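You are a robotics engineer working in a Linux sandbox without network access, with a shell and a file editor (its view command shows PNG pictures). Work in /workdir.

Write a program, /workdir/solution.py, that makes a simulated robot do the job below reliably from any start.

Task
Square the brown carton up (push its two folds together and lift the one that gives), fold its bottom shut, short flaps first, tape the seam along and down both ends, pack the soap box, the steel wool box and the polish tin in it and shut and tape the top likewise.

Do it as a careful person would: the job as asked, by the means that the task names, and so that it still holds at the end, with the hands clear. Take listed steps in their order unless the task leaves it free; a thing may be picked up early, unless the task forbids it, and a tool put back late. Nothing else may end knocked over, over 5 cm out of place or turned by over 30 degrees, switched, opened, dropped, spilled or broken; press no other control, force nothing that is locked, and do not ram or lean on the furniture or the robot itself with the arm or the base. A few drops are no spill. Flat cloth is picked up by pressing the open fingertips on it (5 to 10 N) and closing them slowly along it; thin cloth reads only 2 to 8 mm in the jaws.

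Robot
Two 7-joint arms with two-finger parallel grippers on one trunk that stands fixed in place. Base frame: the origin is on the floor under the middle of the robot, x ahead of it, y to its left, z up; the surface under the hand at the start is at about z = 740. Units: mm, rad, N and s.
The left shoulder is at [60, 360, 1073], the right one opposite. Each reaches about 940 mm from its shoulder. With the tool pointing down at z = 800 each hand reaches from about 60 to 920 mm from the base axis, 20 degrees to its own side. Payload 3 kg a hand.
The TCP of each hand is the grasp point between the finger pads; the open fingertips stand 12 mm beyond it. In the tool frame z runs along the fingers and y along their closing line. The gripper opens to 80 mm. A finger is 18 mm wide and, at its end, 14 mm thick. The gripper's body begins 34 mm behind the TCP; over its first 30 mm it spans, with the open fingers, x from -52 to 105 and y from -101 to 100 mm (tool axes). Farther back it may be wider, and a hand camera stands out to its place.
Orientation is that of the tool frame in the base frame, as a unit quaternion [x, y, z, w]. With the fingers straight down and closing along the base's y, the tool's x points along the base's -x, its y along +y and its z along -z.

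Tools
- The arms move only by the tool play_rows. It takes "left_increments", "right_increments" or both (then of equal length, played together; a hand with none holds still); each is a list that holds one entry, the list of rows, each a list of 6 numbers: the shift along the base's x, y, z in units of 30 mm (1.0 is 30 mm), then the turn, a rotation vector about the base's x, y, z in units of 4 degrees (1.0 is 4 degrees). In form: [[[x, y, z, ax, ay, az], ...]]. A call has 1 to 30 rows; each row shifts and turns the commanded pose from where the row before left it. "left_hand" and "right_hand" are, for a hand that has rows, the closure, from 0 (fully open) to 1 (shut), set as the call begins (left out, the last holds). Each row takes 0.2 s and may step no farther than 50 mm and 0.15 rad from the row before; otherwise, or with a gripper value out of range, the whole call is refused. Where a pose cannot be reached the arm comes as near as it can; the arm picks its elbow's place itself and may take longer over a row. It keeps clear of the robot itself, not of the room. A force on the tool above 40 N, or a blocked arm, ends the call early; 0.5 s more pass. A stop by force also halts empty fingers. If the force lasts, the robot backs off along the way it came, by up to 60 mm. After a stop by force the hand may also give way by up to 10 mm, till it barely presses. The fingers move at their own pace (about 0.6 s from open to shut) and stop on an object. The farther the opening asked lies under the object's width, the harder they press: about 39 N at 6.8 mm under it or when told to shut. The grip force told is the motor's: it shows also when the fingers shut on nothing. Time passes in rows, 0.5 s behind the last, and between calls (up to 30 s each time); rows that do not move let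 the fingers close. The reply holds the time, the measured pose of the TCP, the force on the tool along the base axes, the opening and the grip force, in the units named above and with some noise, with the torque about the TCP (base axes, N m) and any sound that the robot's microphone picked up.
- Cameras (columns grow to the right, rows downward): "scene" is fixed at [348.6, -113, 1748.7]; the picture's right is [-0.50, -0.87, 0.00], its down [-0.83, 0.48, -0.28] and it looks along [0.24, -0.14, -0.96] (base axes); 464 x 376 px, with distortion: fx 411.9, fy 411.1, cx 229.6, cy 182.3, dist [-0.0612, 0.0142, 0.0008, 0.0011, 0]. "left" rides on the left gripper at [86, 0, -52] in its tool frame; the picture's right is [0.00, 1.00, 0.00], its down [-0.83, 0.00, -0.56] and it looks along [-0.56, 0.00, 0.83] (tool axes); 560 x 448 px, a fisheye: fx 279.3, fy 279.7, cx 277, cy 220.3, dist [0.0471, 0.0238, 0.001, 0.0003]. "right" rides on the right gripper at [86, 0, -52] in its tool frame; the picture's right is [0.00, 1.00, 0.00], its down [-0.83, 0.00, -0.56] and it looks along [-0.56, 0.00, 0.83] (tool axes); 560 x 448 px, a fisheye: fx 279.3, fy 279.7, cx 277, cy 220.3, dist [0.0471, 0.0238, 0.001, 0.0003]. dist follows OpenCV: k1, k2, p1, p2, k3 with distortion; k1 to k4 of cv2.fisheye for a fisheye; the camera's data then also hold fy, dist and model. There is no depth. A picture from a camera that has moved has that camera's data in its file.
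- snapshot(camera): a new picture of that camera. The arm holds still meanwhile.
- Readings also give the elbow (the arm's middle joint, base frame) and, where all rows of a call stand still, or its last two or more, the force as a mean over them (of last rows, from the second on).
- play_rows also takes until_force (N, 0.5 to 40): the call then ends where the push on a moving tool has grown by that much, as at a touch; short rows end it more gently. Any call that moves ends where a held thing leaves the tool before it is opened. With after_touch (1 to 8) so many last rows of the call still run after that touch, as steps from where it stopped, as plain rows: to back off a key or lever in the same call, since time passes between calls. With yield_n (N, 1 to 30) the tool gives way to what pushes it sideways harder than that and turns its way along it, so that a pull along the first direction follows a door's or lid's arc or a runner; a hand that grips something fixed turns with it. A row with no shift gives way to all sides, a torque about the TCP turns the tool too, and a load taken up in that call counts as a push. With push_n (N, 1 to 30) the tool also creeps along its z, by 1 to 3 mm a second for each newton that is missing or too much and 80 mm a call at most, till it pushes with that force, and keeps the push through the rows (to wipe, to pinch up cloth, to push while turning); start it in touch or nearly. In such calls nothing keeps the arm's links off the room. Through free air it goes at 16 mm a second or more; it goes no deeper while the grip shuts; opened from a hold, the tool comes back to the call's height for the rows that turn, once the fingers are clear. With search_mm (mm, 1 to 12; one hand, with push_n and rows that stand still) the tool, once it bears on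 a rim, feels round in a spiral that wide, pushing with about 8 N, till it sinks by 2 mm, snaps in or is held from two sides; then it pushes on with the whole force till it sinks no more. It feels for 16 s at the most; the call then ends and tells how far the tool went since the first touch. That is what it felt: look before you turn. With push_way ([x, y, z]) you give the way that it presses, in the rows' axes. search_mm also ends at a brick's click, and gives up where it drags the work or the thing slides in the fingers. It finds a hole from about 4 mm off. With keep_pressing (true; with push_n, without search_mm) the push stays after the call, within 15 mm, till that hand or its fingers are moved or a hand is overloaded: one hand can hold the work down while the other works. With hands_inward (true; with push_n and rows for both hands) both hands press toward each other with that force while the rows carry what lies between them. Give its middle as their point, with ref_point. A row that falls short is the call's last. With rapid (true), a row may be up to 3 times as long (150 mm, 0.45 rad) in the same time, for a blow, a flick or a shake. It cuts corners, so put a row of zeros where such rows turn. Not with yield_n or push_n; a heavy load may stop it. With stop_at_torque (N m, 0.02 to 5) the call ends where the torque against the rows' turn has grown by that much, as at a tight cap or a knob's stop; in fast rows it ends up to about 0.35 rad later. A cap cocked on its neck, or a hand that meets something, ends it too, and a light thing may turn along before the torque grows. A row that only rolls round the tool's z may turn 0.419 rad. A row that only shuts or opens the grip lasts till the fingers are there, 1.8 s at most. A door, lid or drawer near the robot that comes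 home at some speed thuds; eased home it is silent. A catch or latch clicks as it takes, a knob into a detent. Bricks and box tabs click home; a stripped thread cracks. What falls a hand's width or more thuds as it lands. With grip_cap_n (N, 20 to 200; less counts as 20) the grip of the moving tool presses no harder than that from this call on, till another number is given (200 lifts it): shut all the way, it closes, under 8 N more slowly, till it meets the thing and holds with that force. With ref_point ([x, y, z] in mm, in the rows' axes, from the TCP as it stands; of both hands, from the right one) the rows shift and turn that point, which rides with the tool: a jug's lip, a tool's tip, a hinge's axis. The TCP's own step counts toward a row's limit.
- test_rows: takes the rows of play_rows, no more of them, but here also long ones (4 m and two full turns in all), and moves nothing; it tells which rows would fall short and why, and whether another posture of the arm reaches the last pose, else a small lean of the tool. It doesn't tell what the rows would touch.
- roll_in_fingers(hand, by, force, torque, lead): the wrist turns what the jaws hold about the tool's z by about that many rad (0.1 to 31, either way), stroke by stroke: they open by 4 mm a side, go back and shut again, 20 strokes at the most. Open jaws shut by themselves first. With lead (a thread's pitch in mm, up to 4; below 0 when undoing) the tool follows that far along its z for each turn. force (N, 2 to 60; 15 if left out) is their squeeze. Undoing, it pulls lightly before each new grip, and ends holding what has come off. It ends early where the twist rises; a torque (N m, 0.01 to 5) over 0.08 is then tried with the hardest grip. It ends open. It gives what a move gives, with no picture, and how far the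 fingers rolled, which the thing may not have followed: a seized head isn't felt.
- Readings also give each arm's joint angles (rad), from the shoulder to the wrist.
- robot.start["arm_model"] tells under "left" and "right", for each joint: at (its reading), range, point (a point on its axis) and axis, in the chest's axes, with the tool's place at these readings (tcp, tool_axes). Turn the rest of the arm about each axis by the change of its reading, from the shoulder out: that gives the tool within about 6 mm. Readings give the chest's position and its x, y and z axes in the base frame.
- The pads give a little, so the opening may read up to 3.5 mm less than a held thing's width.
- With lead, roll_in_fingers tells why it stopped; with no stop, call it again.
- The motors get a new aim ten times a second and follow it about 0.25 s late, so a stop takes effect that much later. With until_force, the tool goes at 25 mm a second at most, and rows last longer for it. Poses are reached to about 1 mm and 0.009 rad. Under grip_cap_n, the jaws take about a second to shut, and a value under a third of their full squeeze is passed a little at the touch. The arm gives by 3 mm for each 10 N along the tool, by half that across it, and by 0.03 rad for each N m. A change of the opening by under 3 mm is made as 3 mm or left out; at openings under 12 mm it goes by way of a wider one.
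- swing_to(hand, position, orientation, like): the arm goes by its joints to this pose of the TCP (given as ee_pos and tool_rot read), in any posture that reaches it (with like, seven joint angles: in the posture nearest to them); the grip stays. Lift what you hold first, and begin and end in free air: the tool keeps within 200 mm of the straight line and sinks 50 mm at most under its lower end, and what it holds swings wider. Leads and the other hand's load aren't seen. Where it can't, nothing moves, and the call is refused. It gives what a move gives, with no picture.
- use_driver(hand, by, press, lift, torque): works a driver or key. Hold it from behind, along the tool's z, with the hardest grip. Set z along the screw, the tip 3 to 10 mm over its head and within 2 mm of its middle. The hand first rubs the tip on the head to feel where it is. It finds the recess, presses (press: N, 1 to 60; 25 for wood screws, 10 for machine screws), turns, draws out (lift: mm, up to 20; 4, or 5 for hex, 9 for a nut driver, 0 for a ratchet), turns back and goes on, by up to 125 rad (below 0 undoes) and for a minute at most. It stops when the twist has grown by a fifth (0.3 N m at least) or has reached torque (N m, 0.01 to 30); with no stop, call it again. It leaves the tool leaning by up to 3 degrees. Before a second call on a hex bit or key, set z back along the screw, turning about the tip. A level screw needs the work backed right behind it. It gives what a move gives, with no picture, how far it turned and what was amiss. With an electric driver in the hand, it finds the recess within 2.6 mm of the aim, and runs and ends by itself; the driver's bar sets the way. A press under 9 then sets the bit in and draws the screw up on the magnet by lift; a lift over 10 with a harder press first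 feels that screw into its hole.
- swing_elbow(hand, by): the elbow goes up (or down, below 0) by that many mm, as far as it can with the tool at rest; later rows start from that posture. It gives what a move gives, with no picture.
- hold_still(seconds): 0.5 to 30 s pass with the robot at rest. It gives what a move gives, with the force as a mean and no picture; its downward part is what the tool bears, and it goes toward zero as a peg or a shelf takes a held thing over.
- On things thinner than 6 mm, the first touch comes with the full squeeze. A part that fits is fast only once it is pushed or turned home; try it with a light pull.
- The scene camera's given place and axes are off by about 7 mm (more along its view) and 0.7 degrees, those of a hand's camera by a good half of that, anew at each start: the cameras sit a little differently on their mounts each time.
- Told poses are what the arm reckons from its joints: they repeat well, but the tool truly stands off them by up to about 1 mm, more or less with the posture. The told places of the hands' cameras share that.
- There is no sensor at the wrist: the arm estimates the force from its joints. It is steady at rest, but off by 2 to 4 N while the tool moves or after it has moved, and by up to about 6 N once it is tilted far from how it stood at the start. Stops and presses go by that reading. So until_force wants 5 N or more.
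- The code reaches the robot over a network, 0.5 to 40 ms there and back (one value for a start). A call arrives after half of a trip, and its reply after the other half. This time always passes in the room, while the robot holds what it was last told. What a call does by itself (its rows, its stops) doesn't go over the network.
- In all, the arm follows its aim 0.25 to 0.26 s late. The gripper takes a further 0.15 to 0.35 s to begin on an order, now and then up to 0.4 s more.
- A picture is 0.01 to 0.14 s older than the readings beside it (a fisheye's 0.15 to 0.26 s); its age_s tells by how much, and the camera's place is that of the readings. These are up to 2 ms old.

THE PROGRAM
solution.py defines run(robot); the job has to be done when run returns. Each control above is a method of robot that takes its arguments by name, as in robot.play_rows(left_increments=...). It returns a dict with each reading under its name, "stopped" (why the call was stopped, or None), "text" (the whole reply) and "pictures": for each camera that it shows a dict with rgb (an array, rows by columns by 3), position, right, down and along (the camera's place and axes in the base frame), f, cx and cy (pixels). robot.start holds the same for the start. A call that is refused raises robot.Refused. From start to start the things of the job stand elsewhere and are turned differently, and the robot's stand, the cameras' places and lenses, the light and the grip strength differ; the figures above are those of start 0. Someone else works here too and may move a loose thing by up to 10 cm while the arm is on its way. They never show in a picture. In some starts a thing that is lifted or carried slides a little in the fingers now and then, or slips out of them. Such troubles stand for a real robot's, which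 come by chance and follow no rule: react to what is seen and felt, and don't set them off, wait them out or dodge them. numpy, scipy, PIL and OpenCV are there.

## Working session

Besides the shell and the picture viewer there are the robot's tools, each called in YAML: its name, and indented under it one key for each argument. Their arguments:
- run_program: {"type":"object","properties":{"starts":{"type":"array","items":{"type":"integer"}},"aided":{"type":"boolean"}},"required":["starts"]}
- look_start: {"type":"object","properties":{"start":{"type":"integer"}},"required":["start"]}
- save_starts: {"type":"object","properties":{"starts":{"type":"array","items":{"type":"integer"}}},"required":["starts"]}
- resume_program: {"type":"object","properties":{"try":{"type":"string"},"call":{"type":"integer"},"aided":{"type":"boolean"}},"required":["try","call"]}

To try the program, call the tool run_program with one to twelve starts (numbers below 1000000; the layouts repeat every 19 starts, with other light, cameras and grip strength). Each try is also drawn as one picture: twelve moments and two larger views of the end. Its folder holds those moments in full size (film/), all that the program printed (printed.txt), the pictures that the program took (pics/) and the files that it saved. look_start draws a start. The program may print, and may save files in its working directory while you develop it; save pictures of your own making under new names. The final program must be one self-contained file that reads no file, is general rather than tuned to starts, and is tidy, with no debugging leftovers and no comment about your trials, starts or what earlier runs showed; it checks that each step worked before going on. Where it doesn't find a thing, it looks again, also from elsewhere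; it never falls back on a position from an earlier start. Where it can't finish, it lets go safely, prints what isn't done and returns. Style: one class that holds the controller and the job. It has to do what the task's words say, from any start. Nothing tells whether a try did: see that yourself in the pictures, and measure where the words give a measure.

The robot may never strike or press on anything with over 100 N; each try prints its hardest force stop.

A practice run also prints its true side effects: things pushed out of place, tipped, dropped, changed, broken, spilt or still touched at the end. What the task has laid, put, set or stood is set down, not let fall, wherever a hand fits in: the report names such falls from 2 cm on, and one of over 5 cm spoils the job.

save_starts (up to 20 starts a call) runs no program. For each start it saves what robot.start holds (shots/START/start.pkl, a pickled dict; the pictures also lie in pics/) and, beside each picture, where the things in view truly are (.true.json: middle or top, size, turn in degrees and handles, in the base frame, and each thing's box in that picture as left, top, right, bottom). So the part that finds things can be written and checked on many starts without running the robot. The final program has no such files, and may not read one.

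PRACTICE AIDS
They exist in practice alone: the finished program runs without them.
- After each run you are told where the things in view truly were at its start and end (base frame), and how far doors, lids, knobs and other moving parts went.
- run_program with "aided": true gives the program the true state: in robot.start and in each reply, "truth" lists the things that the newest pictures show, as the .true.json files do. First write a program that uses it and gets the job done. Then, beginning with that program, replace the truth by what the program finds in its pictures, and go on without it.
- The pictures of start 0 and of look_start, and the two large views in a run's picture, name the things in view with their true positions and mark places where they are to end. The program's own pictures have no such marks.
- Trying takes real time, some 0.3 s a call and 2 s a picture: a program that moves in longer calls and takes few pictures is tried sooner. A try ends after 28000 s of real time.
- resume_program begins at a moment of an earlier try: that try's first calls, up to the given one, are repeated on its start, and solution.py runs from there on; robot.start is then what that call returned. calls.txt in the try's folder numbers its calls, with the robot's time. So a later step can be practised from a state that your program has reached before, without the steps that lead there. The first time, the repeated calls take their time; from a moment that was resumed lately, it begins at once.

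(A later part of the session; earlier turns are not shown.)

```bash
cd /workdir && ls && cat parts && cat mk.sh rs ll lg && wc -l dev/*.py && cat dev/a_head.py dev/b_motion.py
```

```text
__pycache__
cam.py
cs.py
dev
ed.py
ev.py
g.py
gf.py
ikcmp.py
kin.py
lay.py
legs.py
lg
ll
m1.py
m2.py
mk.sh
mock.py
old
parts
pc.py
pics
pk.py
pq.py
pt.py
pw.py
rol.py
rs
runs
sc2.py
scan.py
sf.py
shots
solution.py
start0
sv.py
t1.py
t10.py
t11.py
t12.py
t13.py
t14.py
t15.py
t2.py
t3.py
t4.py
t5.py
t6.py
t7.py
t8.py
t9.py
tab.py
v
a_head b_motion c_see d_job
#!/bin/bash
cd /workdir; rm -f solution.py; for f in "$@"; do cat dev/$f.py >> solution.py; done; python3 -m py_compile solution.py
#!/bin/bash
# rs RUN FIRST LAST  -> solution.py that resumes
cd /workdir; sed -i "s/^RESUME = .*/RESUME = dict(resume=$( [ "$1" = - ] && echo None || echo \'$1\' ), first=$2, last=$3)/" dev/z_run.py; ./mk.sh $(cat parts) y_dev z_run
#!/bin/bash
# ll RUN [pattern]  -> key lines of all starts of a run
for d in /workdir/runs/$1_start*; do echo "## ${d##*_start}"; grep -E "${2:-TROUBLE|FAILED|DONE|Error}" $d/log.txt | sed -E 's/ +/ /g; s/\[ /[/g' | cut -c1-${3:-150}; done
#!/usr/bin/env python3
# lg RUN START [fromstep] [tostep] [v]   only changes are shown unless v
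import sys,re
a=sys.argv; lo=int(a[3]) if len(a)>3 else 0; hi=int(a[4]) if len(a)>4 else 99; v=len(a)>5; s=0; last=None; lastF=None
for l in open('/workdir/runs/%s_start%s/log.txt'%(a[1],a[2])):
    l=re.sub(r' +',' ',l.rstrip()).replace('[ ','['); l=re.sub(r'\.0\b','',l)
    if l.startswith('== step'): s=int(l.split()[2])
    if not lo<=s<=hi or l.endswith('as far as the arm can: row 1') or 'head pan' in l: continue
    m=re.match(r'\S* @(\d+) L F\[(.*?)\] (.*?) R F\[(.*?)\] (w\S+(?: j\S+)?) (.*)',l)
    if not m: print(l); continue
    n,fl,wl,fr,wr,rest=m.groups(); F=[int(x) for x in (fl+','+fr).split(',')]; parts=rest.replace('| ','').split()
    new=[p for p in parts if (last is None or p not in last) and '?' not in p]; last=parts if '?' not in rest or last is None else last+new
    o=''
    for h,f,w,k in(('L',fl,wl,0),('R',fr,wr,3)):
        if v or lastF is None or max(abs(x-y) for x,y in zip(F[k:k+3],lastF[k:k+3]))>=(6 if max(map(abs,F[k:k+3]))<7 else 3) or 'j' in w: o+=' %s%s %s'%(h,f,w)
    lastF=F
    if o or new: print('@'+n+o,*new)
  126 dev/a_head.py
   89 dev/b_motion.py
  293 dev/c_see.py
  485 dev/d_job.py
    7 dev/e1.py
   21 dev/e2.py
   86 dev/lib0.py
  103 dev/y_dev.py
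    4 dev/z_final.py
    8 dev/z_run.py
 1222 total
"""Sets up a flat carton, tapes its bottom, packs three goods in it and tapes its top.

Lengths are in mm and angles in degrees. A pose is a pair (position, rotation matrix) in the base
frame. On the carton, `along` is the way of its long walls and `across` points to the left of that.
"""
import itertools
from collections import namedtuple
from contextlib import suppress

import cv2
import numpy as np
from scipy.optimize import least_squares, minimize
from scipy.spatial.transform import Rotation


def unit(v):
    return np.asarray(v, float) / np.linalg.norm(v)


def sin(deg):
    return np.sin(np.radians(deg))


def cos(deg):
    return np.cos(np.radians(deg))


def wrap(deg, period=360.0):
    return (deg + period / 2) % period - period / 2


def heading(deg):
    return np.array([cos(deg), sin(deg), 0.0])


def bearing(v):
    return np.degrees(np.arctan2(v[..., 1], v[..., 0]))


def turn(axis, deg):
    return Rotation.from_rotvec(unit(axis) * np.radians(deg)).as_matrix()


def ring(radius, height=0.0):
    return np.array([radius * heading(deg) + height * Z for deg in range(0, 360, 10)])


def corners(half, height):
    return np.array(list(itertools.product((-1, 1), repeat=3))) * half + height * Z


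def lattice(xs, ys, z):
    return np.stack(np.meshgrid(xs, ys, [z], indexing='ij'), -1)[:, :, 0].astype(float)


def tool(z, x):
    """The tool's rotation with the fingers along z and the camera on the side of x."""
    z = unit(z)
    x = unit(x - z * np.dot(x, z))
    return np.column_stack([x, np.cross(z, x), z])


def placed(point, rot, offset=(0, 0, 0)):
    """The pose that brings the fingertips' middle, or the tool's point at `offset` from it, to `point`."""
    return point - rot @ (TIP * Z + offset), rot


def shifted(pose, by):
    return pose[0] + by, pose[1]


X, Y, Z = np.eye(3)
TABLE = 740.0
TRIES = 4

# The robot: the side of each hand, how far the fingertips stand beyond the TCP, the arms' best
# posture, and the place and turn of the carton at which both arms get all round it.
HANDS = {'left': 1, 'right': -1}
TIP = 12.0
DOWN = tool(-Z, -X)
ELBOW_UP = [0.55, -0.3, 0.0, 2.45, 0.0, 0.97, -0.2]
HANDY_SPOT, HANDY_YAW = np.array([512.0, 10.0, TABLE]), 12.0
LEAN = 25.0

# The carton: half its inner length and width, its board, the heights of its walls and flaps.
HALF_L, HALF_W, BOARD = 110.0, 75.0, 3.5
LONG_WALL, SHORT_WALL, FLAP = 101.0, 94.0, 76.0
HALF_TUBE = LONG_WALL / 2 + FLAP
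STANCES = {'lying': turn(X, 90), 'bottom up': np.eye(3), 'on end': turn(Y, 90), 'upright': np.eye(3)}

# Its walls are `skew` off square; `flaps` are the bends of the far, near, left and right flap in work.
Carton = namedtuple('Carton', 'centre yaw stance skew flaps')
FLAT, OPEN, SHUT = 88.0, (0, 0, 0, 0), (90, 90, 90, 90)

# The tape gun lying on its side, from under the middle of its roll; x runs from handle to nose.
GUN_HANDLE = np.array([-126.5, -24.0, 29.0])
GUN_GRIP = np.array([-76.0, -24.5, 29.0])
GUN_NOSE = np.array([114.0, -24.5, 0.0])
GUN_ROLLER = np.array([103.5, -58.0, 28.0])
HANDLE, ROLLER = 22.0, 12.0

GOODS = {'soap box': (90.0, 50.0, 34.0), 'steel wool box': (100.0, 52.0, 40.0), 'polish tin': (56.0, 56.0, 32.0)}

# Colours as seen against the table: hue, its tolerance, least and greatest saturation.
BROWN, BROWN_OR_TAPE = (-53, 14, 0.24, 0.55), (-56, 18, 0.2, 1.1)
YELLOW, BLUE, RED, GREY = (-82, 10, 0.6, 3), (132, 30, 0.3, 3), (-9, 17, 0.5, 3), (0, 181, -1, 0.14)

# What is found by its colour: the colour, and points that span the part which has it.
LOOKS = {
    'flat carton': (BROWN, corners((HALF_L + HALF_W, HALF_TUBE, 5), 6)),
    'soap box': (YELLOW, corners((45, 25, 17), 17)),
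    'steel wool box': (BLUE, corners((50, 26, 20), 20)),
    'polish tin': (RED, ring(25, 32)),
    'tape roll': (RED, ring(38, 53)),
    'gun handle': (RED, corners((65, 9, 12), 29)),
}

BORDER = np.array([(1, 0, 1), (0, 0, 1), (-1, 0, 1), (-1, 0, 0), (-1, 0, -1), (0, 0, -1), (1, 0, -1), (1, 0, 0)])
ACROSS = np.arange(-14, 15)
FAIR_MATCH, CLEAR_MATCH = 1.2, 1.45


class Trouble(Exception):
    """A step did not work."""


class Packer:
    """The controller and the job."""

    def __init__(self, robot):
        self.robot = robot
        self.readings = dict(robot.start)
        self.aim = {hand: self.pose(hand) for hand in HANDS}
        self.mounts = {camera: np.zeros(6) for camera in (*HANDS, 'scene')}
        self.spot = self.flat_spot = HANDY_SPOT
        self.carton = None
        self.places = {}
        self.aside = {}
        self.held = {}

    # ---------------------------------------------------------------- moving

    def pose(self, hand):
        return (np.array(self.readings[hand + '_ee_pos'], float),
                Rotation.from_quat(self.readings[hand + '_tool_rot']).as_matrix())

    def width(self, hand):
        return self.readings[hand + '_width']

    def call(self, control, aim, **arguments):
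        """Runs a control that should bring the hands to `aim`."""
        try:
            self.readings.update(control(**arguments))
        except self.robot.Refused as refusal:
            raise Trouble(refusal) from None
        if self.readings['stopped'] or 'out of reach' in self.readings['text']:
            self.aim = {hand: self.pose(hand) for hand in HANDS}
            raise Trouble(self.readings['stopped'] or 'a pose was out of reach')
        self.aim.update(aim)

    def play(self, path, grip=None, guard=None):
        """Plays one station a row. Both hands always get rows, so that a resting one keeps its push."""
        for first in range(0, len(path), 30):
            stations = [self.aim, *path[first:first + 30]]
            arguments = {hand + '_hand': float(np.clip(1 - width / 80, 0, 1)) for hand, width in (grip or {}).items()}
            if guard:
                arguments['until_force'] = guard
            for hand in HANDS:
                poses = [station[hand] for station in stations]
                arguments[hand + '_increments'] = [[
                    np.r_[(p1 - p0) / 30, Rotation.from_matrix(r1 @ r0.T).as_rotvec(degrees=True) / 4].tolist()
                    for (p0, r0), (p1, r1) in zip(poses, poses[1:])]]
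            self.call(self.robot.play_rows, stations[-1], **arguments)

    def move(self, *stations, step=45, twist=8.0, rest=1, grip=None, guard=None):
        """Goes through stations ({hand: pose}) at `step` mm and `twist` degrees a row at most.

        `grip` gives new openings. With `guard` it goes slowly, and a touch of that many N is a Trouble.
        """
        path, now = [], dict(self.aim)
        for station in stations:
            legs = {hand: (p - now[hand][0], Rotation.from_matrix(r @ now[hand][1].T).as_rotvec())
                    for hand, (p, r) in {**now, **station}.items()}
            rows = int(max(max(np.linalg.norm(d) / step, np.degrees(np.linalg.norm(w)) / twist)
                           for d, w in legs.values())) + 1
            path += [{hand: (now[hand][0] + d * t, Rotation.from_rotvec(w * t).as_matrix() @ now[hand][1])
                      for hand, (d, w) in legs.items()} for t in np.arange(1, rows + 1) / rows]
            now.update(station)
        self.play(path + [now] * rest, grip, guard)

    def by(self, **shifts):
        """The station that lies at these shifts from the hands' present aims."""
        return {hand: shifted(self.aim[hand], shift) for hand, shift in shifts.items()}

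    def grip(self, hand, width):
        self.move(rest=5, grip={hand: width})

    def wait(self, seconds):
        self.move(rest=5 * seconds)

    def settle(self, hand):
        """Brings the arm back to its elbow-up posture, from which it drifts while it works."""
        position, rot = self.aim[hand]
        self.call(self.robot.swing_to, {}, hand=hand, position=position.tolist(),
                  orientation=Rotation.from_matrix(rot).as_quat().tolist(), like=ELBOW_UP)

    def lookout(self, hand, height, aside=140, inward=40, ahead=-85):
        """A pose from which this hand's camera looks down on the work from the robot's side."""
        return self.spot + [ahead, aside * HANDS[hand], height], turn(Z, -inward * HANDS[hand]) @ DOWN

    def stand_by(self, height, hands=HANDS, **view):
        self.move({hand: self.lookout(hand, height, **view) for hand in hands}, grip={hand: 80 for hand in hands})
        for hand in hands:
            self.settle(hand)
```

```bash
cd /workdir && cat dev/c_see.py
```

```text
    # ---------------------------------------------------------------- pictures

    def look(self, *cameras):
        """Takes pictures, by default with both hands."""
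        return [self.develop(camera, self.robot.snapshot(camera=camera)['pictures'][camera])
                for camera in cameras or HANDS]

    def develop(self, camera, picture):
        """Adds the tint (log red/green, log blue/green, log brightness, less the table's) and the hands as boxes."""
        logs = np.log(cv2.GaussianBlur(np.asarray(picture['rgb'], np.float32), (0, 0), 0.8) + 12)
        tint = np.dstack([logs[..., 0] - logs[..., 1], logs[..., 2] - logs[..., 1], logs.mean(2)])
        pixels = tint[:300:4, 40:-40:4].reshape(-1, 3)
        pixels = pixels[pixels[:, 2] > np.percentile(pixels[:, 2], 80) - 0.7]
        table = np.array([0.02, -0.08, 0.0])
        for reach in (0.22, 0.14, 0.08, 0.06):
            alike = np.linalg.norm(pixels[:, :2] - table[:2], axis=1) < reach
            if alike.sum() > 50:
                table = np.median(pixels[alike], 0)
        hands = []
        for hand in HANDS:
            p, rot = self.pose(hand)
            finger = self.width(hand) / 2 + 16
            for centre, half in (((0, 0, -70), (33, 105, 38)), ((0, 0, -200), (52, 52, 92)),
                                 ((0, finger, -11), (13, 19, 26)), ((0, -finger, -11), (13, 19, 26))):
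                hands.append((p + rot @ centre, rot, np.array(half)))
        return {**picture, 'camera': camera, 'tint': (tint - table).astype(np.float32), 'hands': hands}

    def eye(self, picture, mounts=None):
        """The camera's pose, corrected for how it sits on its mount."""
        mount = (mounts or self.mounts)[picture['camera']]
        axes = np.column_stack([picture['right'], picture['down'], picture['along']])
        return picture['position'] + axes @ mount[:3], axes @ cv2.Rodrigues(np.radians(mount[3:]))[0]

    def project(self, picture, points, mounts=None):
        position, axes = self.eye(picture, mounts)
        x, y, z = np.moveaxis((points - position) @ axes, -1, 0)
        k = picture['dist']
        if picture['model'] == 'fisheye':
            radius = np.hypot(x, y) + 1e-9
            angle = np.arctan2(radius, z)
            scale = angle * np.polyval([*k[3::-1], 1], np.minimum(angle, 1.3) ** 2) / radius
        else:
            z = np.maximum(z, 1)
            scale = np.polyval([k[1], k[0], 1], np.minimum((x * x + y * y) / z ** 2, 1)) / z
        return np.stack([picture['f'] * scale * x + picture['cx'], picture['fy'] * scale * y + picture['cy']], -1)

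    def visible(self, picture, points, boxes=()):
        """Tells which points lie in the picture with no hand and no box (centre, axes, half size) before them."""
        position = self.eye(picture)[0]
        size = np.array(picture['tint'].shape[1::-1])
        off = self.project(picture, points) - size / 2
        seen = (np.abs(off) < size / 2 - 4).all(-1) & (np.linalg.norm(off, axis=-1) < 0.56 * size[0])
        short = 1 - 0.5 / np.linalg.norm(points - position, axis=-1)
        for centre, axes, half in [*boxes, *picture['hands']]:
            start, way = (position - centre) @ axes, (points - position) @ axes + 1e-9
            cuts = np.array([(-half - start) / way, (half - start) / way])
            enters, leaves = cuts.min(0).max(-1), cuts.max(0).min(-1)
            seen &= (enters > leaves) | (enters > short) | (leaves < 0)
        return seen

    @staticmethod
    def sample(picture, pixels):
        return cv2.remap(picture['tint'], pixels.astype(np.float32), None, cv2.INTER_LINEAR)

    def tint_at(self, picture, points):
        return self.sample(picture, self.project(picture, points))

    @staticmethod
    def coloured(tint, colour):
        hue, tolerance, least, most = colour
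        saturation = np.hypot(tint[..., 0], tint[..., 1])
        return (np.abs(wrap(bearing(tint) - hue)) < tolerance) & (saturation > least) & (saturation < most)

    # ---------------------------------------------------------------- finding things

    def sight(self, name, pictures, around=(600, 0), reach=(400, 800)):
        """Fits a thing's outline to each patch of its colour. Returns the best (place, yaw), if one fits."""
        colour, shape = LOOKS[name]
        cell = max(reach) / 260
        top = TABLE + shape[:, 2].max()
        plane = lattice(*[np.arange(mid - half, mid + half, cell) for mid, half in zip(around, reach)], top)
        ways = ring(1).T
        size = cv2.contourArea(cv2.convexHull(shape[:, :2].astype(np.float32))) ** 0.5
        best, least = None, 3 + size / 20
        for picture, paler in itertools.product(pictures, (1, 0.72)):
            position = self.eye(picture)[0]
            mask = self.coloured(self.tint_at(picture, plane) * paler, colour).astype(np.uint8)
            for operation, width in ((cv2.MORPH_CLOSE, 9), (cv2.MORPH_OPEN, size / 10)):
                kernel = cv2.getStructuringElement(cv2.MORPH_ELLIPSE, (int(width / cell) | 1,) * 2)
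                mask = cv2.morphologyEx(mask, operation, kernel)

            def misfit(guess, extent):
                rays = shape @ turn(Z, guess[2]).T + [*guess[:2], TABLE] - position
                return ((position + rays * (top - position[2]) / rays[:, 2:]) @ ways).max(0) - extent

            for patch in cv2.findContours(mask, cv2.RETR_EXTERNAL, cv2.CHAIN_APPROX_SIMPLE)[0]:
                if not 0.6 < cv2.contourArea(cv2.convexHull(patch)) ** 0.5 * cell / size < 2:
                    continue
                seen = (plane[patch[:, 0, 1], patch[:, 0, 0]] @ ways).max(0)
                middle = 2 * (ways * seen).mean(1)[:2]
                guesses = [[*middle - 2 * (ways * misfit([*middle, yaw], seen)).mean(1)[:2], yaw] for yaw in range(0, 180, 15)]
                fit = least_squares(misfit, min(guesses, key=lambda guess: np.abs(misfit(guess, seen)).sum()),
                                    loss='soft_l1', args=[seen])
                if np.abs(fit.fun).mean() < least:
                    best, least = (np.array([*fit.x[:2], TABLE]), fit.x[2]), np.abs(fit.fun).mean()
        return best

    def find(self, name, hand):
        """Looks for a thing where it was last seen, then over the whole table from other places."""
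        found = name in self.places and self.sight(name, self.look(hand), self.places[name][0], (300, 300))
        for aside, inward, ahead in ((270, 0, -60), (300, -35, -20), (250, 35, -60), (280, 0, 50)):
            if not found:
                self.move(self.by(**{hand: (TABLE + 350 - self.aim[hand][0][2]) * Z}),
                          {hand: self.lookout(hand, 350, aside, inward, ahead)})
                found = self.sight(name, self.look(hand, 'scene'))
        if not found:
            raise Trouble(f'the {name} is nowhere to be seen')
        self.places[name] = found

    def survey(self):
        """Finds the things and the table's free part, and chooses where to work and where the goods wait."""
        self.stand_by(350, aside=170, inward=0, ahead=-60)
        pictures = self.look()
        self.move({'left': self.lookout('left', 350, 380, 0, -40), 'right': self.lookout('right', 350, 310, 0, -40)})
        pictures += self.look(*HANDS, 'scene')
        self.places = {name: found for name in LOOKS if (found := self.sight(name, pictures))}
        if 'tape roll' not in self.places:
            self.find('tape roll', 'right')

        cells = lattice(np.arange(250, 850, 4), np.arange(-150, 750, 4), TABLE)
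        seen, taken = np.zeros((2, *cells.shape[:2]), bool)
        for picture in pictures[0], pictures[2]:
            tint, visible = self.tint_at(picture, cells), self.visible(picture, cells)
            seen |= visible
            taken |= visible & ~(self.coloured(cv2.blur(tint, (3, 3)), GREY) & (tint[..., 2] > -0.9))
        count, labels = cv2.connectedComponents((seen & ~taken).astype(np.uint8), connectivity=4)
        if count < 2:
            raise Trouble('the table is not to be seen')
        free = labels == np.bincount(labels[labels > 0]).argmax()
        edge = np.percentile(cells[free.argmax(0), 0, 0][free.any(0)], 20)
        self.spot = np.maximum(HANDY_SPOT, (edge + HALF_L) * X)
        self.flat_spot = np.maximum(self.spot - HALF_W * Y, [edge + HALF_TUBE + 28, self.places['tape roll'][0][1] + 375, 0])

        room = cv2.distanceTransform(np.pad(free, 1).astype(np.uint8), cv2.DIST_L2, 5)[1:-1, 1:-1] * 4
        spots = cells[(room > 68) & (cells[..., 0] > 435) & (cells[..., 1] > self.flat_spot[1] + 415)]
        for name in GOODS:
            if not len(spots):
                raise Trouble('there is no room to put the goods aside')
            self.aside[name] = spots[np.argmin(spots @ [0.3, 1, 0])]
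            spots = spots[np.linalg.norm(spots - self.aside[name], axis=1) > 120]

    # ---------------------------------------------------------------- measuring the carton

    @staticmethod
    def boards(carton):
        """The carton as boxes: the wall, the flap in work and the other flap of each side."""
        parts = []
        for k, angle in enumerate(carton.flaps):
            middle, out, half, height = ((HALF_L * X, heading(-carton.skew), HALF_W, SHORT_WALL) if k < 2 else
                                         (HALF_W * heading(90 - carton.skew), Y, HALF_L, LONG_WALL))
            middle, out = (-1) ** k * (middle + out * BOARD / 2), (-1) ** k * out
            hinge = np.array([-out[1], out[0], 0])
            parts.append((middle, [hinge, out, Z], (half, BOARD / 2, height / 2)))
            for up, bend in ((Z, angle), (-Z, 90 if carton.stance == 'upright' else 0)):
                way, normal = up * cos(bend) - out * sin(bend), up * sin(bend) + out * cos(bend)
                parts.append((middle + (up * height + way * FLAP) / 2, [hinge, normal, way], (half - 3, BOARD / 2, FLAP / 2)))
        frame = turn(Z, carton.yaw) @ STANCES[carton.stance]
        boxes = [(frame @ centre, frame @ np.transpose(axes), np.array(half)) for centre, axes, half in parts]
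        lowest = min(centre[2] - np.abs(axes[2]) @ half for centre, axes, half in boxes)
        return [(carton.centre + centre - lowest * Z, axes, half) for centre, axes, half in boxes]

    def silhouettes(self, pictures, carton):
        """Draws the carton as each picture would show it, at half size."""
        outlines = np.array([centre + BORDER * half @ axes.T for centre, axes, half in self.boards(carton)])
        masks = np.zeros((len(pictures), *pictures[0]['tint'][::2, ::2, 0].shape), np.uint8)
        for picture, mask in zip(pictures, masks):
            for outline in (self.project(picture, outlines) * 8).astype(np.int32):
                cv2.fillPoly(mask, [outline], 1, shift=4)
        return masks

    def edges(self, pictures, models, only=range(12)):
        """Follows the visible edges of the first model (carton, cameras' mounts).

        Returns for points on them how strong an edge the pictures show at ACROSS pixels from there,
        and by how many pixels that way the same points lie in the other models.
        """
        boxes = self.boards(models[0][0])
        board, local = [], []
        for k, (axis, other), side, face in itertools.product(only, ((X, Z), (Z, X)), (-1, 1), (-Y, Y)):
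            half = boxes[k][2]
            for place in np.linspace(-1, 1, int(half @ axis / 5))[1:-1]:
                point = (place * axis + side * other) * half
                board.append(k)
                local.append([point + face * half, point + face * half + axis, point + 6 * side * other])

        def points(boards):
            centres, axes = (np.array([box[i] for box in boards])[board] for i in (0, 1))
            return centres + np.einsum('nij,nkj->kni', axes, local)

        here, onward, beyond = points(boxes)
        others = [(points(self.boards(carton))[0], mounts) for carton, mounts in models]
        joined = np.any([(np.abs((beyond - centre) @ axes) < half).all(1) for centre, axes, half in boxes], 0)
        strengths, shifts = [np.zeros((1, len(ACROSS)))], [np.zeros((1, len(models)))]
        for picture in pictures:
            seen = self.visible(picture, here, boxes) & ~joined
            if seen.any():
                pixels, further = self.project(picture, np.array([here[seen], onward[seen]]), models[0][1])
                normal = (further - pixels)[:, ::-1] * [1, -1] / np.linalg.norm(further - pixels, axis=1)[:, None]
                before, after = (self.sample(picture, pixels[:, None] + (ACROSS[:, None] + d) * normal[:, None])
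                                 for d in (-0.7, 0.7))
                contrast = np.square((after - before) * [20, 20, 10]).sum(2)
                strengths.append(contrast / (contrast + 1))
                shifts.append(np.transpose([((self.project(picture, there[seen], mounts) - pixels) * normal).sum(1)
                                            for there, mounts in others]))
        return np.vstack(strengths), np.vstack(shifts)[:, 1:]

    def fit(self, pictures, model, guess, spread):
        """Finds the numbers with which the model's edges lie on the pictures'. `spread` is how unsure each guess is."""
        numbers = np.array(guess, float)
        prior = np.diag(3 / np.square(spread))
        for widths in ((5, 3), (2, 1.5)):
            strength, shift = self.edges(pictures, [model(numbers + nudge) for nudge in [0, *np.eye(len(guess)) / 10]])
            slope, change = shift * 10, np.zeros(len(guess))
            for width in np.repeat(widths, 25):
                weight = strength * np.exp(-0.5 * ((ACROSS - (slope @ change)[:, None]) / width) ** 2)
                change = np.linalg.solve((slope.T * weight.sum(1)) @ slope + prior,
                                         slope.T @ (weight @ ACROSS) + prior @ (guess - numbers))
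            numbers += change
        return numbers

    def support(self, pictures, carton, only=range(12)):
        """How clearly the pictures show these boards' edges."""
        strength, _ = self.edges(pictures, [(carton, None)], only)
        return (strength[:, np.abs(ACROSS) < 2].mean(1) - strength.mean(1)).sum() / (len(strength) + 20)

    def measure(self, pictures, expected):
        """Fits the carton's silhouette, each open flap and then all edges. Returns it and how well it matches."""
        card = np.array([self.coloured(picture['tint'][::2, ::2], BROWN_OR_TAPE) for picture in pictures]) - 0.5
        loose = (2, 3, 0, 1) if expected.stance != 'lying' and min(expected.flaps) < 89 else ()

        def shaped(x, y, yaw, skew, *flaps):
            return Carton(np.array([x, y, TABLE]), expected.yaw + wrap(yaw - expected.yaw, 180), expected.stance, skew, flaps)

        def mismatch(place):
            return -card[self.silhouettes(pictures, shaped(*place, *expected.flaps)) > 0].sum()

        def refined(place):
            numbers = np.r_[place, expected.flaps]
            for flaps in ((), loose, loose):
                for k in flaps:
                    numbers[4 + k] = max(range(-66, 106, 3), key=lambda angle: 0.03 * (abs(angle - expected.flaps[k]) < 8)
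                                         + self.support(pictures, shaped(*numbers[:4 + k], angle, *numbers[5 + k:]), [3 * k + 1]))
                numbers = self.fit(pictures, lambda tried: (shaped(*tried), None), numbers, [6, 6, 3, 3] + [6 if flaps else 0.05] * 4)
            carton = shaped(*numbers)
            masks = self.silhouettes(pictures, carton)
            around = np.array([cv2.dilate(mask, np.ones((13, 13))) - mask for mask in masks])
            return carton, ((card * masks).sum() / (masks.sum() + 1) - (card * around).sum() / (around.sum() + 1)
                            + 2 * self.support(pictures, carton))

        simplex = np.vstack([np.zeros(4), np.diag([40, 40, 15, -8])]) + [*expected.centre[:2], expected.yaw, expected.skew]
        found = refined(simplex[0])
        for twist in (0, -45, 35):
            if found[1] < CLEAR_MATCH:
                search = minimize(mismatch, simplex[0], method='Nelder-Mead',
                                  options={'initial_simplex': simplex + [0, 0, twist, 0], 'xatol': 0.7, 'fatol': 20})
                found = max(found, refined(search.x), key=lambda fitted: fitted[1])
        return found

    def locate(self, **changes):
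        """Checks that the carton has changed in these ways, and measures it."""
        expected = self.carton._replace(**changes)
        carton, match = self.measure(self.look(), expected)
        if match < FAIR_MATCH:
            self.stand_by(400, aside=240, inward=30)
            carton, match = self.measure(self.look(), expected)
        if match < FAIR_MATCH:
            raise Trouble(f'the carton is not seen {expected.stance}')
        self.carton = carton

    def calibrate(self):
        """Learns how the cameras sit on the hands: however these turn, the flat carton must show in one place."""
        def model(numbers):
            carton = self.carton._replace(centre=np.r_[numbers[:2], TABLE], yaw=numbers[2], skew=numbers[3])
            return carton, {**self.mounts, 'left': numbers[4:10], 'right': numbers[10:]}

        pictures = []
        for aside, inward, ahead in ((150, -15, -85), (150, 90, 0), (140, 40, -85)):
            self.move({hand: shifted(self.lookout(hand, 260, aside, inward, ahead), self.carton.centre - self.spot)
                       for hand in HANDS})
            pictures += self.look()
        guess = np.r_[self.carton.centre[:2], self.carton.yaw, FLAT, np.zeros(12)]
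        self.carton, self.mounts = model(self.fit(pictures, model, guess, [8, 8, 3, 1] + [4, 4, 5, 0.4, 0.4, 0.4] * 2))
```

```bash
cd /workdir && sed -n 1,330p dev/d_job.py
```

```text
    @property
    def along(self):
        return heading(self.carton.yaw)

    @property
    def across(self):
        return heading(self.carton.yaw + 90)

    @property
    def rim(self):
        """The height of the creases of the long flaps in work."""
        return LONG_WALL + (BOARD / 2 if self.carton.stance == 'upright' else FLAP)

    def at(self, along, across, up):
        return self.carton.centre + along * self.along + across * self.across + up * Z

    def is_at(self, spot, yaw, tolerance):
        return np.linalg.norm(self.carton.centre - spot) < tolerance and abs(self.carton.yaw - yaw) < tolerance / 3

    # ---------------------------------------------------------------- taking and setting down

    def take(self, hand, name, parts, grasp, width, hover):
        """Hovers till the thing's parts are seen where grasp() expects them, then grips and lifts it."""
        for part in set(parts) - set(self.places):
            self.find(part, hand)
        for _ in range(TRIES):
            self.move({hand: shifted(grasp(), 190 * Z)}, {hand: shifted(grasp(), hover)}, grip={hand: 80})
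            for part in parts:
                self.find(part, hand)
            if np.linalg.norm(grasp()[0] + hover - self.aim[hand][0]) < 15:
                break
        else:
            raise Trouble(f'the {name} is not seen from close by')
        self.move({hand: shifted(grasp(), 65 * Z)}, grip={hand: width + 24}, step=30)
        self.move({hand: grasp()}, step=5, guard=10)
        self.grip(hand, 0)
        if not 0.55 * width < self.width(hand) < width + 4:
            raise Trouble(f'the {name} is not in the fingers')
        self.held[hand] = name, self.aim[hand]

    def set_down(self, hand, *stations, slack=20):
        """Lowers what the hand holds through these stations, or till it stands on something, and lets go."""
        with suppress(Trouble):
            self.move(*stations, step=5, guard=12)
        self.grip(hand, self.width(hand) + slack)
        del self.held[hand]
        self.move(self.by(**{hand: 40 * Z}), step=14, rest=0)

    def way_up(self, hand):
        """The stations by which the held thing is lifted. The gun is nose-heavy, so it is tipped on its nose first."""
        name, (position, rot) = self.held[hand]
        nose, tip = position + rot @ DOWN.T @ (GUN_NOSE - GUN_GRIP), 30 * (name == 'tape gun')
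        poses = [(nose + tipped @ (position - nose), tipped @ rot) for tipped in (turn(rot[:, 1], tip * k / 4) for k in range(5))]
        return [{hand: pose} for pose in [*poses, shifted(poses[-1], 50 * Z), shifted(poses[-1], 220 * Z + 30 * Y - 3 * tip * X)]]

    def put_back(self, hand):
        *low, over, high = self.way_up(hand)
        self.move(high, over, step=25, twist=6)
        self.set_down(hand, *low[::-1], slack=26)
        self.move(self.by(**{hand: 130 * Z - 30 * X}))

    def pick(self, name, lean=0):
        """Lifts a good with the left hand, whose fingers lean by `lean` toward the camera's side."""
        length, width, height = GOODS[name]

        def grasp():
            centre, yaw = self.places[name]
            easy = 140 + wrap(bearing(self.aim['left'][1][:, 0]) - 140) / 10
            side = heading(140 if length == width else easy + wrap(yaw - easy, 180))
            off_middle = 10 if lean and length > width else 0
            return placed(centre + (height - 15) * Z + off_middle * side, tool(side * sin(lean) - Z * cos(lean), side))

        self.take('left', name, [name], grasp, width, 80 * Z)
        self.move(self.by(left=80 * Z), step=25, rest=0)

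    def put_aside(self, name):
        self.pick(name)
        down = placed(self.aside[name] + (GOODS[name][2] - 14) * Z, DOWN)
        self.move({'left': shifted(down, 80 * Z)}, {'left': shifted(down, 50 * Z)})
        self.set_down('left', {'left': down})
        self.move(self.by(left=90 * Z))
        self.places[name] = self.aside[name], 0.0
        self.find(name, 'left')
        if self.places[name][0][1] < self.aside[name][1] - 30:
            raise Trouble(f'the {name} is still in the way')

    # ---------------------------------------------------------------- setting the carton up

    def slide_flat(self):
        """Presses on the flat carton with both hands and slides it to where there is room."""
        def press(up):
            return {'left': placed(self.at(-135, 0, 8 + up), tool(-Z, -self.along)),
                    'right': placed(self.at(115, 0, 12.5 + up), tool(-Z, self.along))}

        self.stand_by(350, aside=230, inward=10, ahead=-60)
        self.find('flat carton', 'right')
        centre, yaw = self.places['flat carton']
        self.carton = Carton(centre, wrap(yaw + 90, 180) - 90, 'lying', FLAT, OPEN)
        self.move(press(130), press(45), grip={'left': 70, 'right': 70})
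        self.move(press(6), step=5, guard=10)
        self.move(press(-3), step=2)
        self.carton = self.carton._replace(centre=self.flat_spot, yaw=-90.0)
        self.move(press(-3), step=12, twist=2)
        self.move(press(50), step=15, rest=0)
        self.stand_by(280)
        self.locate()
        if not self.is_at(self.flat_spot, -90, 20):
            raise Trouble('the flat carton did not slide along')
        self.calibrate()
        self.stand_by(280)

    def at_folds(self, angle, gap=0.0, up=0.0):
        """Both hands' fingertips against the folds of the lying carton, its short walls raised by `angle`."""
        angles, *columns = zip((12, -6, 0, 6, 0), (20, -6, 0, 4, 0), (30, -1, 0, 3, 0), (50, -1, 0, 3, 0), (60, 0, 0, 3, 1),
                               (90, 7.5, 30, 3, 1), (101, 16, 30, 3, 2), (112, 38, 30, 1, 3), (120, 38, 30, 0, 0.5))
        back, lean, push, down = (np.interp(angle, angles, column) for column in columns)
        middle = self.at(-HALF_W * sin(self.carton.skew), 0, up)
        left = middle - (HALF_L + back + gap) * self.along + (18 * sin(lean) + 2.2) * Z
        right = middle + (HALF_L + 2 * HALF_W * cos(angle) - push + gap) * self.along + (4 + 2 * HALF_W * sin(angle) - down) * Z
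        return {'left': placed(left, tool(self.along * sin(lean) - Z * cos(lean), -self.along), -9 * X),
                'right': placed(right, tool(-self.along * sin(15) - Z * cos(15), self.along), -9 * X)}

    def square_up(self):
        """Pushes the folds together, lifts the one that gives and bends the walls on, so that they keep square."""
        def right(*angles, gap=0.0, up=0.0):
            return [{'right': self.at_folds(angle, gap, up)['right']} for angle in angles]

        first = max(2, 90 - self.carton.skew)
        self.move(self.at_folds(first, 60, 190), self.at_folds(first, 16, 40), grip={'left': 45, 'right': 45})
        self.move(self.at_folds(first, 16, 4), step=5, guard=10)
        self.move(self.at_folds(first, 16), *[self.at_folds(first + more) for more in (0, 3, 6, 10)], step=2.5)
        self.move(*[self.at_folds(angle) for angle in range(20, 91, 10) if angle > first + 10], step=8)
        self.move(self.at_folds(101), self.at_folds(112), step=6)
        self.move(self.by(left=90 * Z - 120 * self.along), step=25, rest=0)
        self.move(*right(120, 128, 135), step=6)
        self.wait(12)
        self.move(*right(125, 115, 105, 95, gap=2, up=5), *right(90, gap=13, up=11), step=8, rest=0)
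        self.move(self.by(left=120 * Z, right=50 * Z + 20 * self.along), step=30, rest=0)
        self.stand_by(330)
        self.locate(centre=self.at(-HALF_W * sin(self.carton.skew), 0, 0), skew=0.0)
        if abs(self.carton.skew) > 7:
            raise Trouble('the carton is not square')

    def quarter_turn(self, inward, half, heights, hold=(0, 0), start=45, shift=np.zeros(3)):
        """Squeezes the carton between the two walls `half` from its middle and rolls its top away from the robot.

        The left hand pushes along `inward`. The middle is at `heights` before and after, the fingers touch
        at `hold` (away, up) from it, and the hands begin turned by `start`. It ends shifted by `shift`.
        """
        middle = self.at(0, 0, heights[0])
        way = turn(inward, start) @ -Z

        def squeeze(gap, part=0.0, up=0.0):
            station, rolled = {}, turn(inward, -90 * part)
            moved = self.at(0, 0, heights[0] * cos(90 * part) + heights[1] * sin(90 * part) + up) + shift * part
            for hand, side in HANDS.items():
                touch = middle + hold[0] * np.cross(Z, inward) + hold[1] * Z - side * inward * (half + gap)
                p, rot = placed(touch, tool(side * inward * cos(24) + way * sin(24), -way), 9 * X)
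                station[hand] = moved + rolled @ (p - middle), rolled @ rot
            return station

        self.move(squeeze(55, up=170), squeeze(12), grip={'left': 64, 'right': 64}, step=25, rest=0)
        self.move(squeeze(-3.5), step=4)
        self.move(*[squeeze(-3.5, part, 12) for part in np.linspace(0, 1, 16)], step=14, rest=0)
        self.move(squeeze(-3.5, 1, 1), step=4)
        self.move(squeeze(12, 1, 1), step=5, rest=0)
        self.move(squeeze(60, 1, 160), rest=0)
        self.stand_by(370)

    def stand_bottom_up(self):
        self.quarter_turn(self.along, HALF_L + BOARD, (HALF_W + BOARD, HALF_TUBE), (0, 8), 35, self.spot - self.carton.centre)
        self.locate(centre=self.spot, yaw=self.carton.yaw + 180, stance='bottom up')

    def bring_to_spot(self):
        """Pinches the left long flap and carries the open carton, just over the table, to the work spot."""
        def pinch(out, up=0.0):
            way = Z * cos(self.carton.flaps[2]) - self.across * sin(self.carton.flaps[2])
            return {'left': (self.at(0, HALF_W + BOARD / 2, self.rim + up) + (FLAP - 18 + out) * way, tool(-way, self.along))}

        for _ in range(2):
            if self.is_at(self.spot, HANDY_YAW, 15):
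                return
            lift = 14 if self.carton.flaps[2] > -20 else 2
            self.move({**pinch(45, 20), 'right': self.lookout('right', 370, 310)}, pinch(45), grip={'left': 40})
            self.move(pinch(0), step=5, guard=10)
            self.grip('left', 0)
            self.move(pinch(0, lift), step=7, rest=0)
            self.carton = self.carton._replace(centre=self.spot, yaw=HANDY_YAW)
            self.move(pinch(0, lift), step=15, twist=5)
            self.move(pinch(0), step=5)
            self.grip('left', 40)
            self.move(pinch(70), step=25, rest=0)
            self.stand_by(self.rim + 193)
            self.locate()

    def turn_upright(self):
        end = HALF_L + BOARD
        if self.carton.stance == 'bottom up':
            self.quarter_turn(-self.across, HALF_W + BOARD, (HALF_TUBE, end))
            self.locate(stance='on end')
            self.spot = self.spot - 14 * X
        self.quarter_turn(-self.across, HALF_W + BOARD, (end, (LONG_WALL + BOARD) / 2), (-12, 0), 62, self.spot - self.carton.centre)
        self.locate(centre=self.spot, stance='upright', flaps=OPEN)

    # ---------------------------------------------------------------- the flaps

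    def fold_short_flaps(self):
        """Bends both short flaps far into the carton and holds them, so that they spring back to level."""
        opening, lean = dict.fromkeys(HANDS, 80), dict.fromkeys(HANDS, 14)
        if self.carton.stance == 'upright':
            opening['left'], lean['left'] = 54, 0  # so the hand takes less room behind the low carton

        def press(angle, gap=0.0, up=0.0):
            station = {}
            radius = np.interp(angle, [0, 90], [58, 40])
            for hand, side in HANDS.items():
                inward, tilt = -side * self.along, np.interp(angle, [0, 40], [0, lean[hand]])
                rot = tool(inward * sin(tilt) - Z * cos(tilt), np.cross(inward, Z))
                spread = inward * cos(tilt) + Z * sin(tilt)
                way, outer = inward * sin(angle) + Z * cos(angle), Z * sin(angle) - inward * cos(angle)
                finger = max(0, -14 * spread @ outer, 20 - 0.35 * (angle + tilt))
                crease = self.at(side * (HALF_L + BOARD / 2), 0, self.rim - BOARD + up)
                station[hand] = placed(crease + radius * way + (BOARD / 2 + gap + finger) * outer - opening[hand] / 2 * spread, rot)
            return station

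        self.bring_to_spot()
        first = min(*self.carton.flaps[:2], 40)
        self.move(press(first, 6, 40), grip=opening, step=35)
        self.move(press(first, 6), step=5, guard=10)
        self.move(*[press(angle) for angle in np.linspace(first, 147, 22)])
        self.wait(12)
        self.move(*[press(angle) for angle in np.linspace(147, 60, 9)], press(35, 5, 45), rest=0)
        self.stand_by(self.rim + 193)
        self.locate(flaps=(86, 86, *self.carton.flaps[2:]))
        if min(self.carton.flaps[:2]) < 80.5:
            raise Trouble('a short flap sprang back up')

    def on_long_flaps(self, angle, radius, gap, face, steep):
        """Both hands' fingertips on the long flaps' outer (face = 1) or inner (face = -1) sides."""
        station = {}
        for hand, side in HANDS.items():
            inward = -side * self.across
            rot = tool(inward * cos(steep) - Z * sin(steep), -inward)
            normal = face * (Z * sin(angle) - inward * cos(angle))
            touch = self.at(0, side * (HALF_W + BOARD / 2), self.rim) + radius * (inward * sin(angle) + Z * cos(angle))
            station[hand] = placed(touch + normal * (BOARD / 2 + gap + 9 * abs(rot[:, 0] @ normal)), rot)
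        return station

    def spread_long_flaps(self):
        """Bends the long flaps outward, out of the way of the hand that packs."""
        def press(angle, radius=58, gap=0):
            return self.on_long_flaps(angle, radius, gap, -1, 60)

        self.bring_to_spot()
        self.move(press(0, 130, 5), press(0, 95, 18), grip={'left': 60, 'right': 60})
        self.move(press(0, gap=18), step=5, guard=10)
        self.move(*[press(angle, 58 + angle / 8) for angle in np.linspace(0, -75, 13)], step=10)
        self.wait(5)
        self.move(press(-50, 55), press(-25, 60), press(-15, 130), step=25, rest=0)
        self.stand_by(self.rim + 193)
        self.locate(flaps=(0, 0, -41, -41))
        if max(self.carton.flaps[2:]) > -32:
            raise Trouble('a long flap sprang back up')

    def holding(self, along, across, skew, steep, press):
        """The open left hand pressing on the shut flaps, its fingers' line `skew` off the seam."""
        inward = heading(self.carton.yaw - 90 + skew)
        rot = tool(inward * cos(steep) - Z * sin(steep), -inward)
        return {'left': placed(self.at(along, across, self.rim + BOARD / 2 - press), rot, 9 * X)}

    def fold_long_flaps(self):
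        """Folds both long flaps down and leaves the left hand holding them both."""
        def press(angle, gap=-1.0):
            radius, steep = (np.interp(angle, [-50, 0, 90], values) for values in ([66, 60, 40], [55, 55, 48]))
            return self.on_long_flaps(angle, radius, gap, 1, steep)

        def beside(up):
            return {hand: shifted(press(first, 12)[hand], side * 20 * self.across + up * Z) for hand, side in HANDS.items()}

        first = min(*self.carton.flaps[2:], 30) - 3
        self.move(beside(90), beside(0), press(first, 12), grip={'left': 80, 'right': 80}, step=25, rest=0)
        self.move(*[press(angle) for angle in np.arange(first, 90, 5)], press(90), press(90, -5))
        self.wait(3)
        if max(self.pose(hand)[0][2] - self.aim[hand][0][2] for hand in HANDS) > 8:
            raise Trouble('a long flap did not go down')
        self.move(self.by(left=50 * Z + 10 * self.across), self.holding(-48, 6, 26, 60, -50), step=20, rest=0)
        self.move(self.holding(-48, 0, 26, 60, -8), step=8, rest=0)
        self.move(self.holding(-48, 0, 26, 60, 6), step=3)
        self.move(self.by(right=20 * Z), self.by(right=90 * Z - 80 * self.across), step=15, rest=0)

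    # ---------------------------------------------------------------- taping

    def handle_in_fingers(self):
        return self.coloured(self.look('right')[0]['tint'], RED)

    def take_gun(self):
        def grasp():
            roll, handle = self.places['tape roll'][0], self.places['gun handle'][0]
            lie = turn(Z, bearing(handle - roll) - bearing(GUN_HANDLE))
            return roll + lie @ GUN_GRIP, lie @ DOWN

        self.take('right', 'tape gun', ['tape roll', 'gun handle'], grasp, HANDLE, 170 * Z - 30 * X)
        before = self.handle_in_fingers()
        *low, high = self.way_up('right')
        self.move(*low, step=8, rest=0)
        self.move(high, step=18, rest=0)
        self.roll((95, 70, 76), step=25, twist=6)
        after = self.handle_in_fingers()
        if (before ^ after).sum() > 0.5 * before.sum():
            raise Trouble('the tape gun slid in the fingers')

    def roll(self, *points, step=6, twist=4.5, **options):
        """Leads the gun's roller through points (along, up from the shut flaps, slope of the handle)."""
        roller = DOWN.T @ (GUN_ROLLER - GUN_GRIP)
        top = self.at(0, 0, self.rim + BOARD / 2)
        self.move(*[{'right': placed(top + along * self.along + up * Z,
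                                     tool(self.across, Z * sin(slope) - self.along * cos(slope)), roller - TIP * Z)}
                    for along, up, slope in points], step=step, twist=twist, **options)
        if abs(self.width('right') - HANDLE) > 3:
            raise Trouble('the tape gun twisted in the fingers')
        p, rot = self.pose('right')
        return np.array([self.along, Z]) @ (p + rot @ roller - top)

    def feel(self, along, up, slope, push):
        """Pushes the roller into a face by the vector `push` and returns where the face stops it."""
        aim = np.array([along, up]) + push
        for _ in range(4):
            felt = self.roll((*aim, slope), step=2.5, rest=3)
            if (aim - felt) @ unit(push) > 0.55 * np.linalg.norm(push):
                return felt
```

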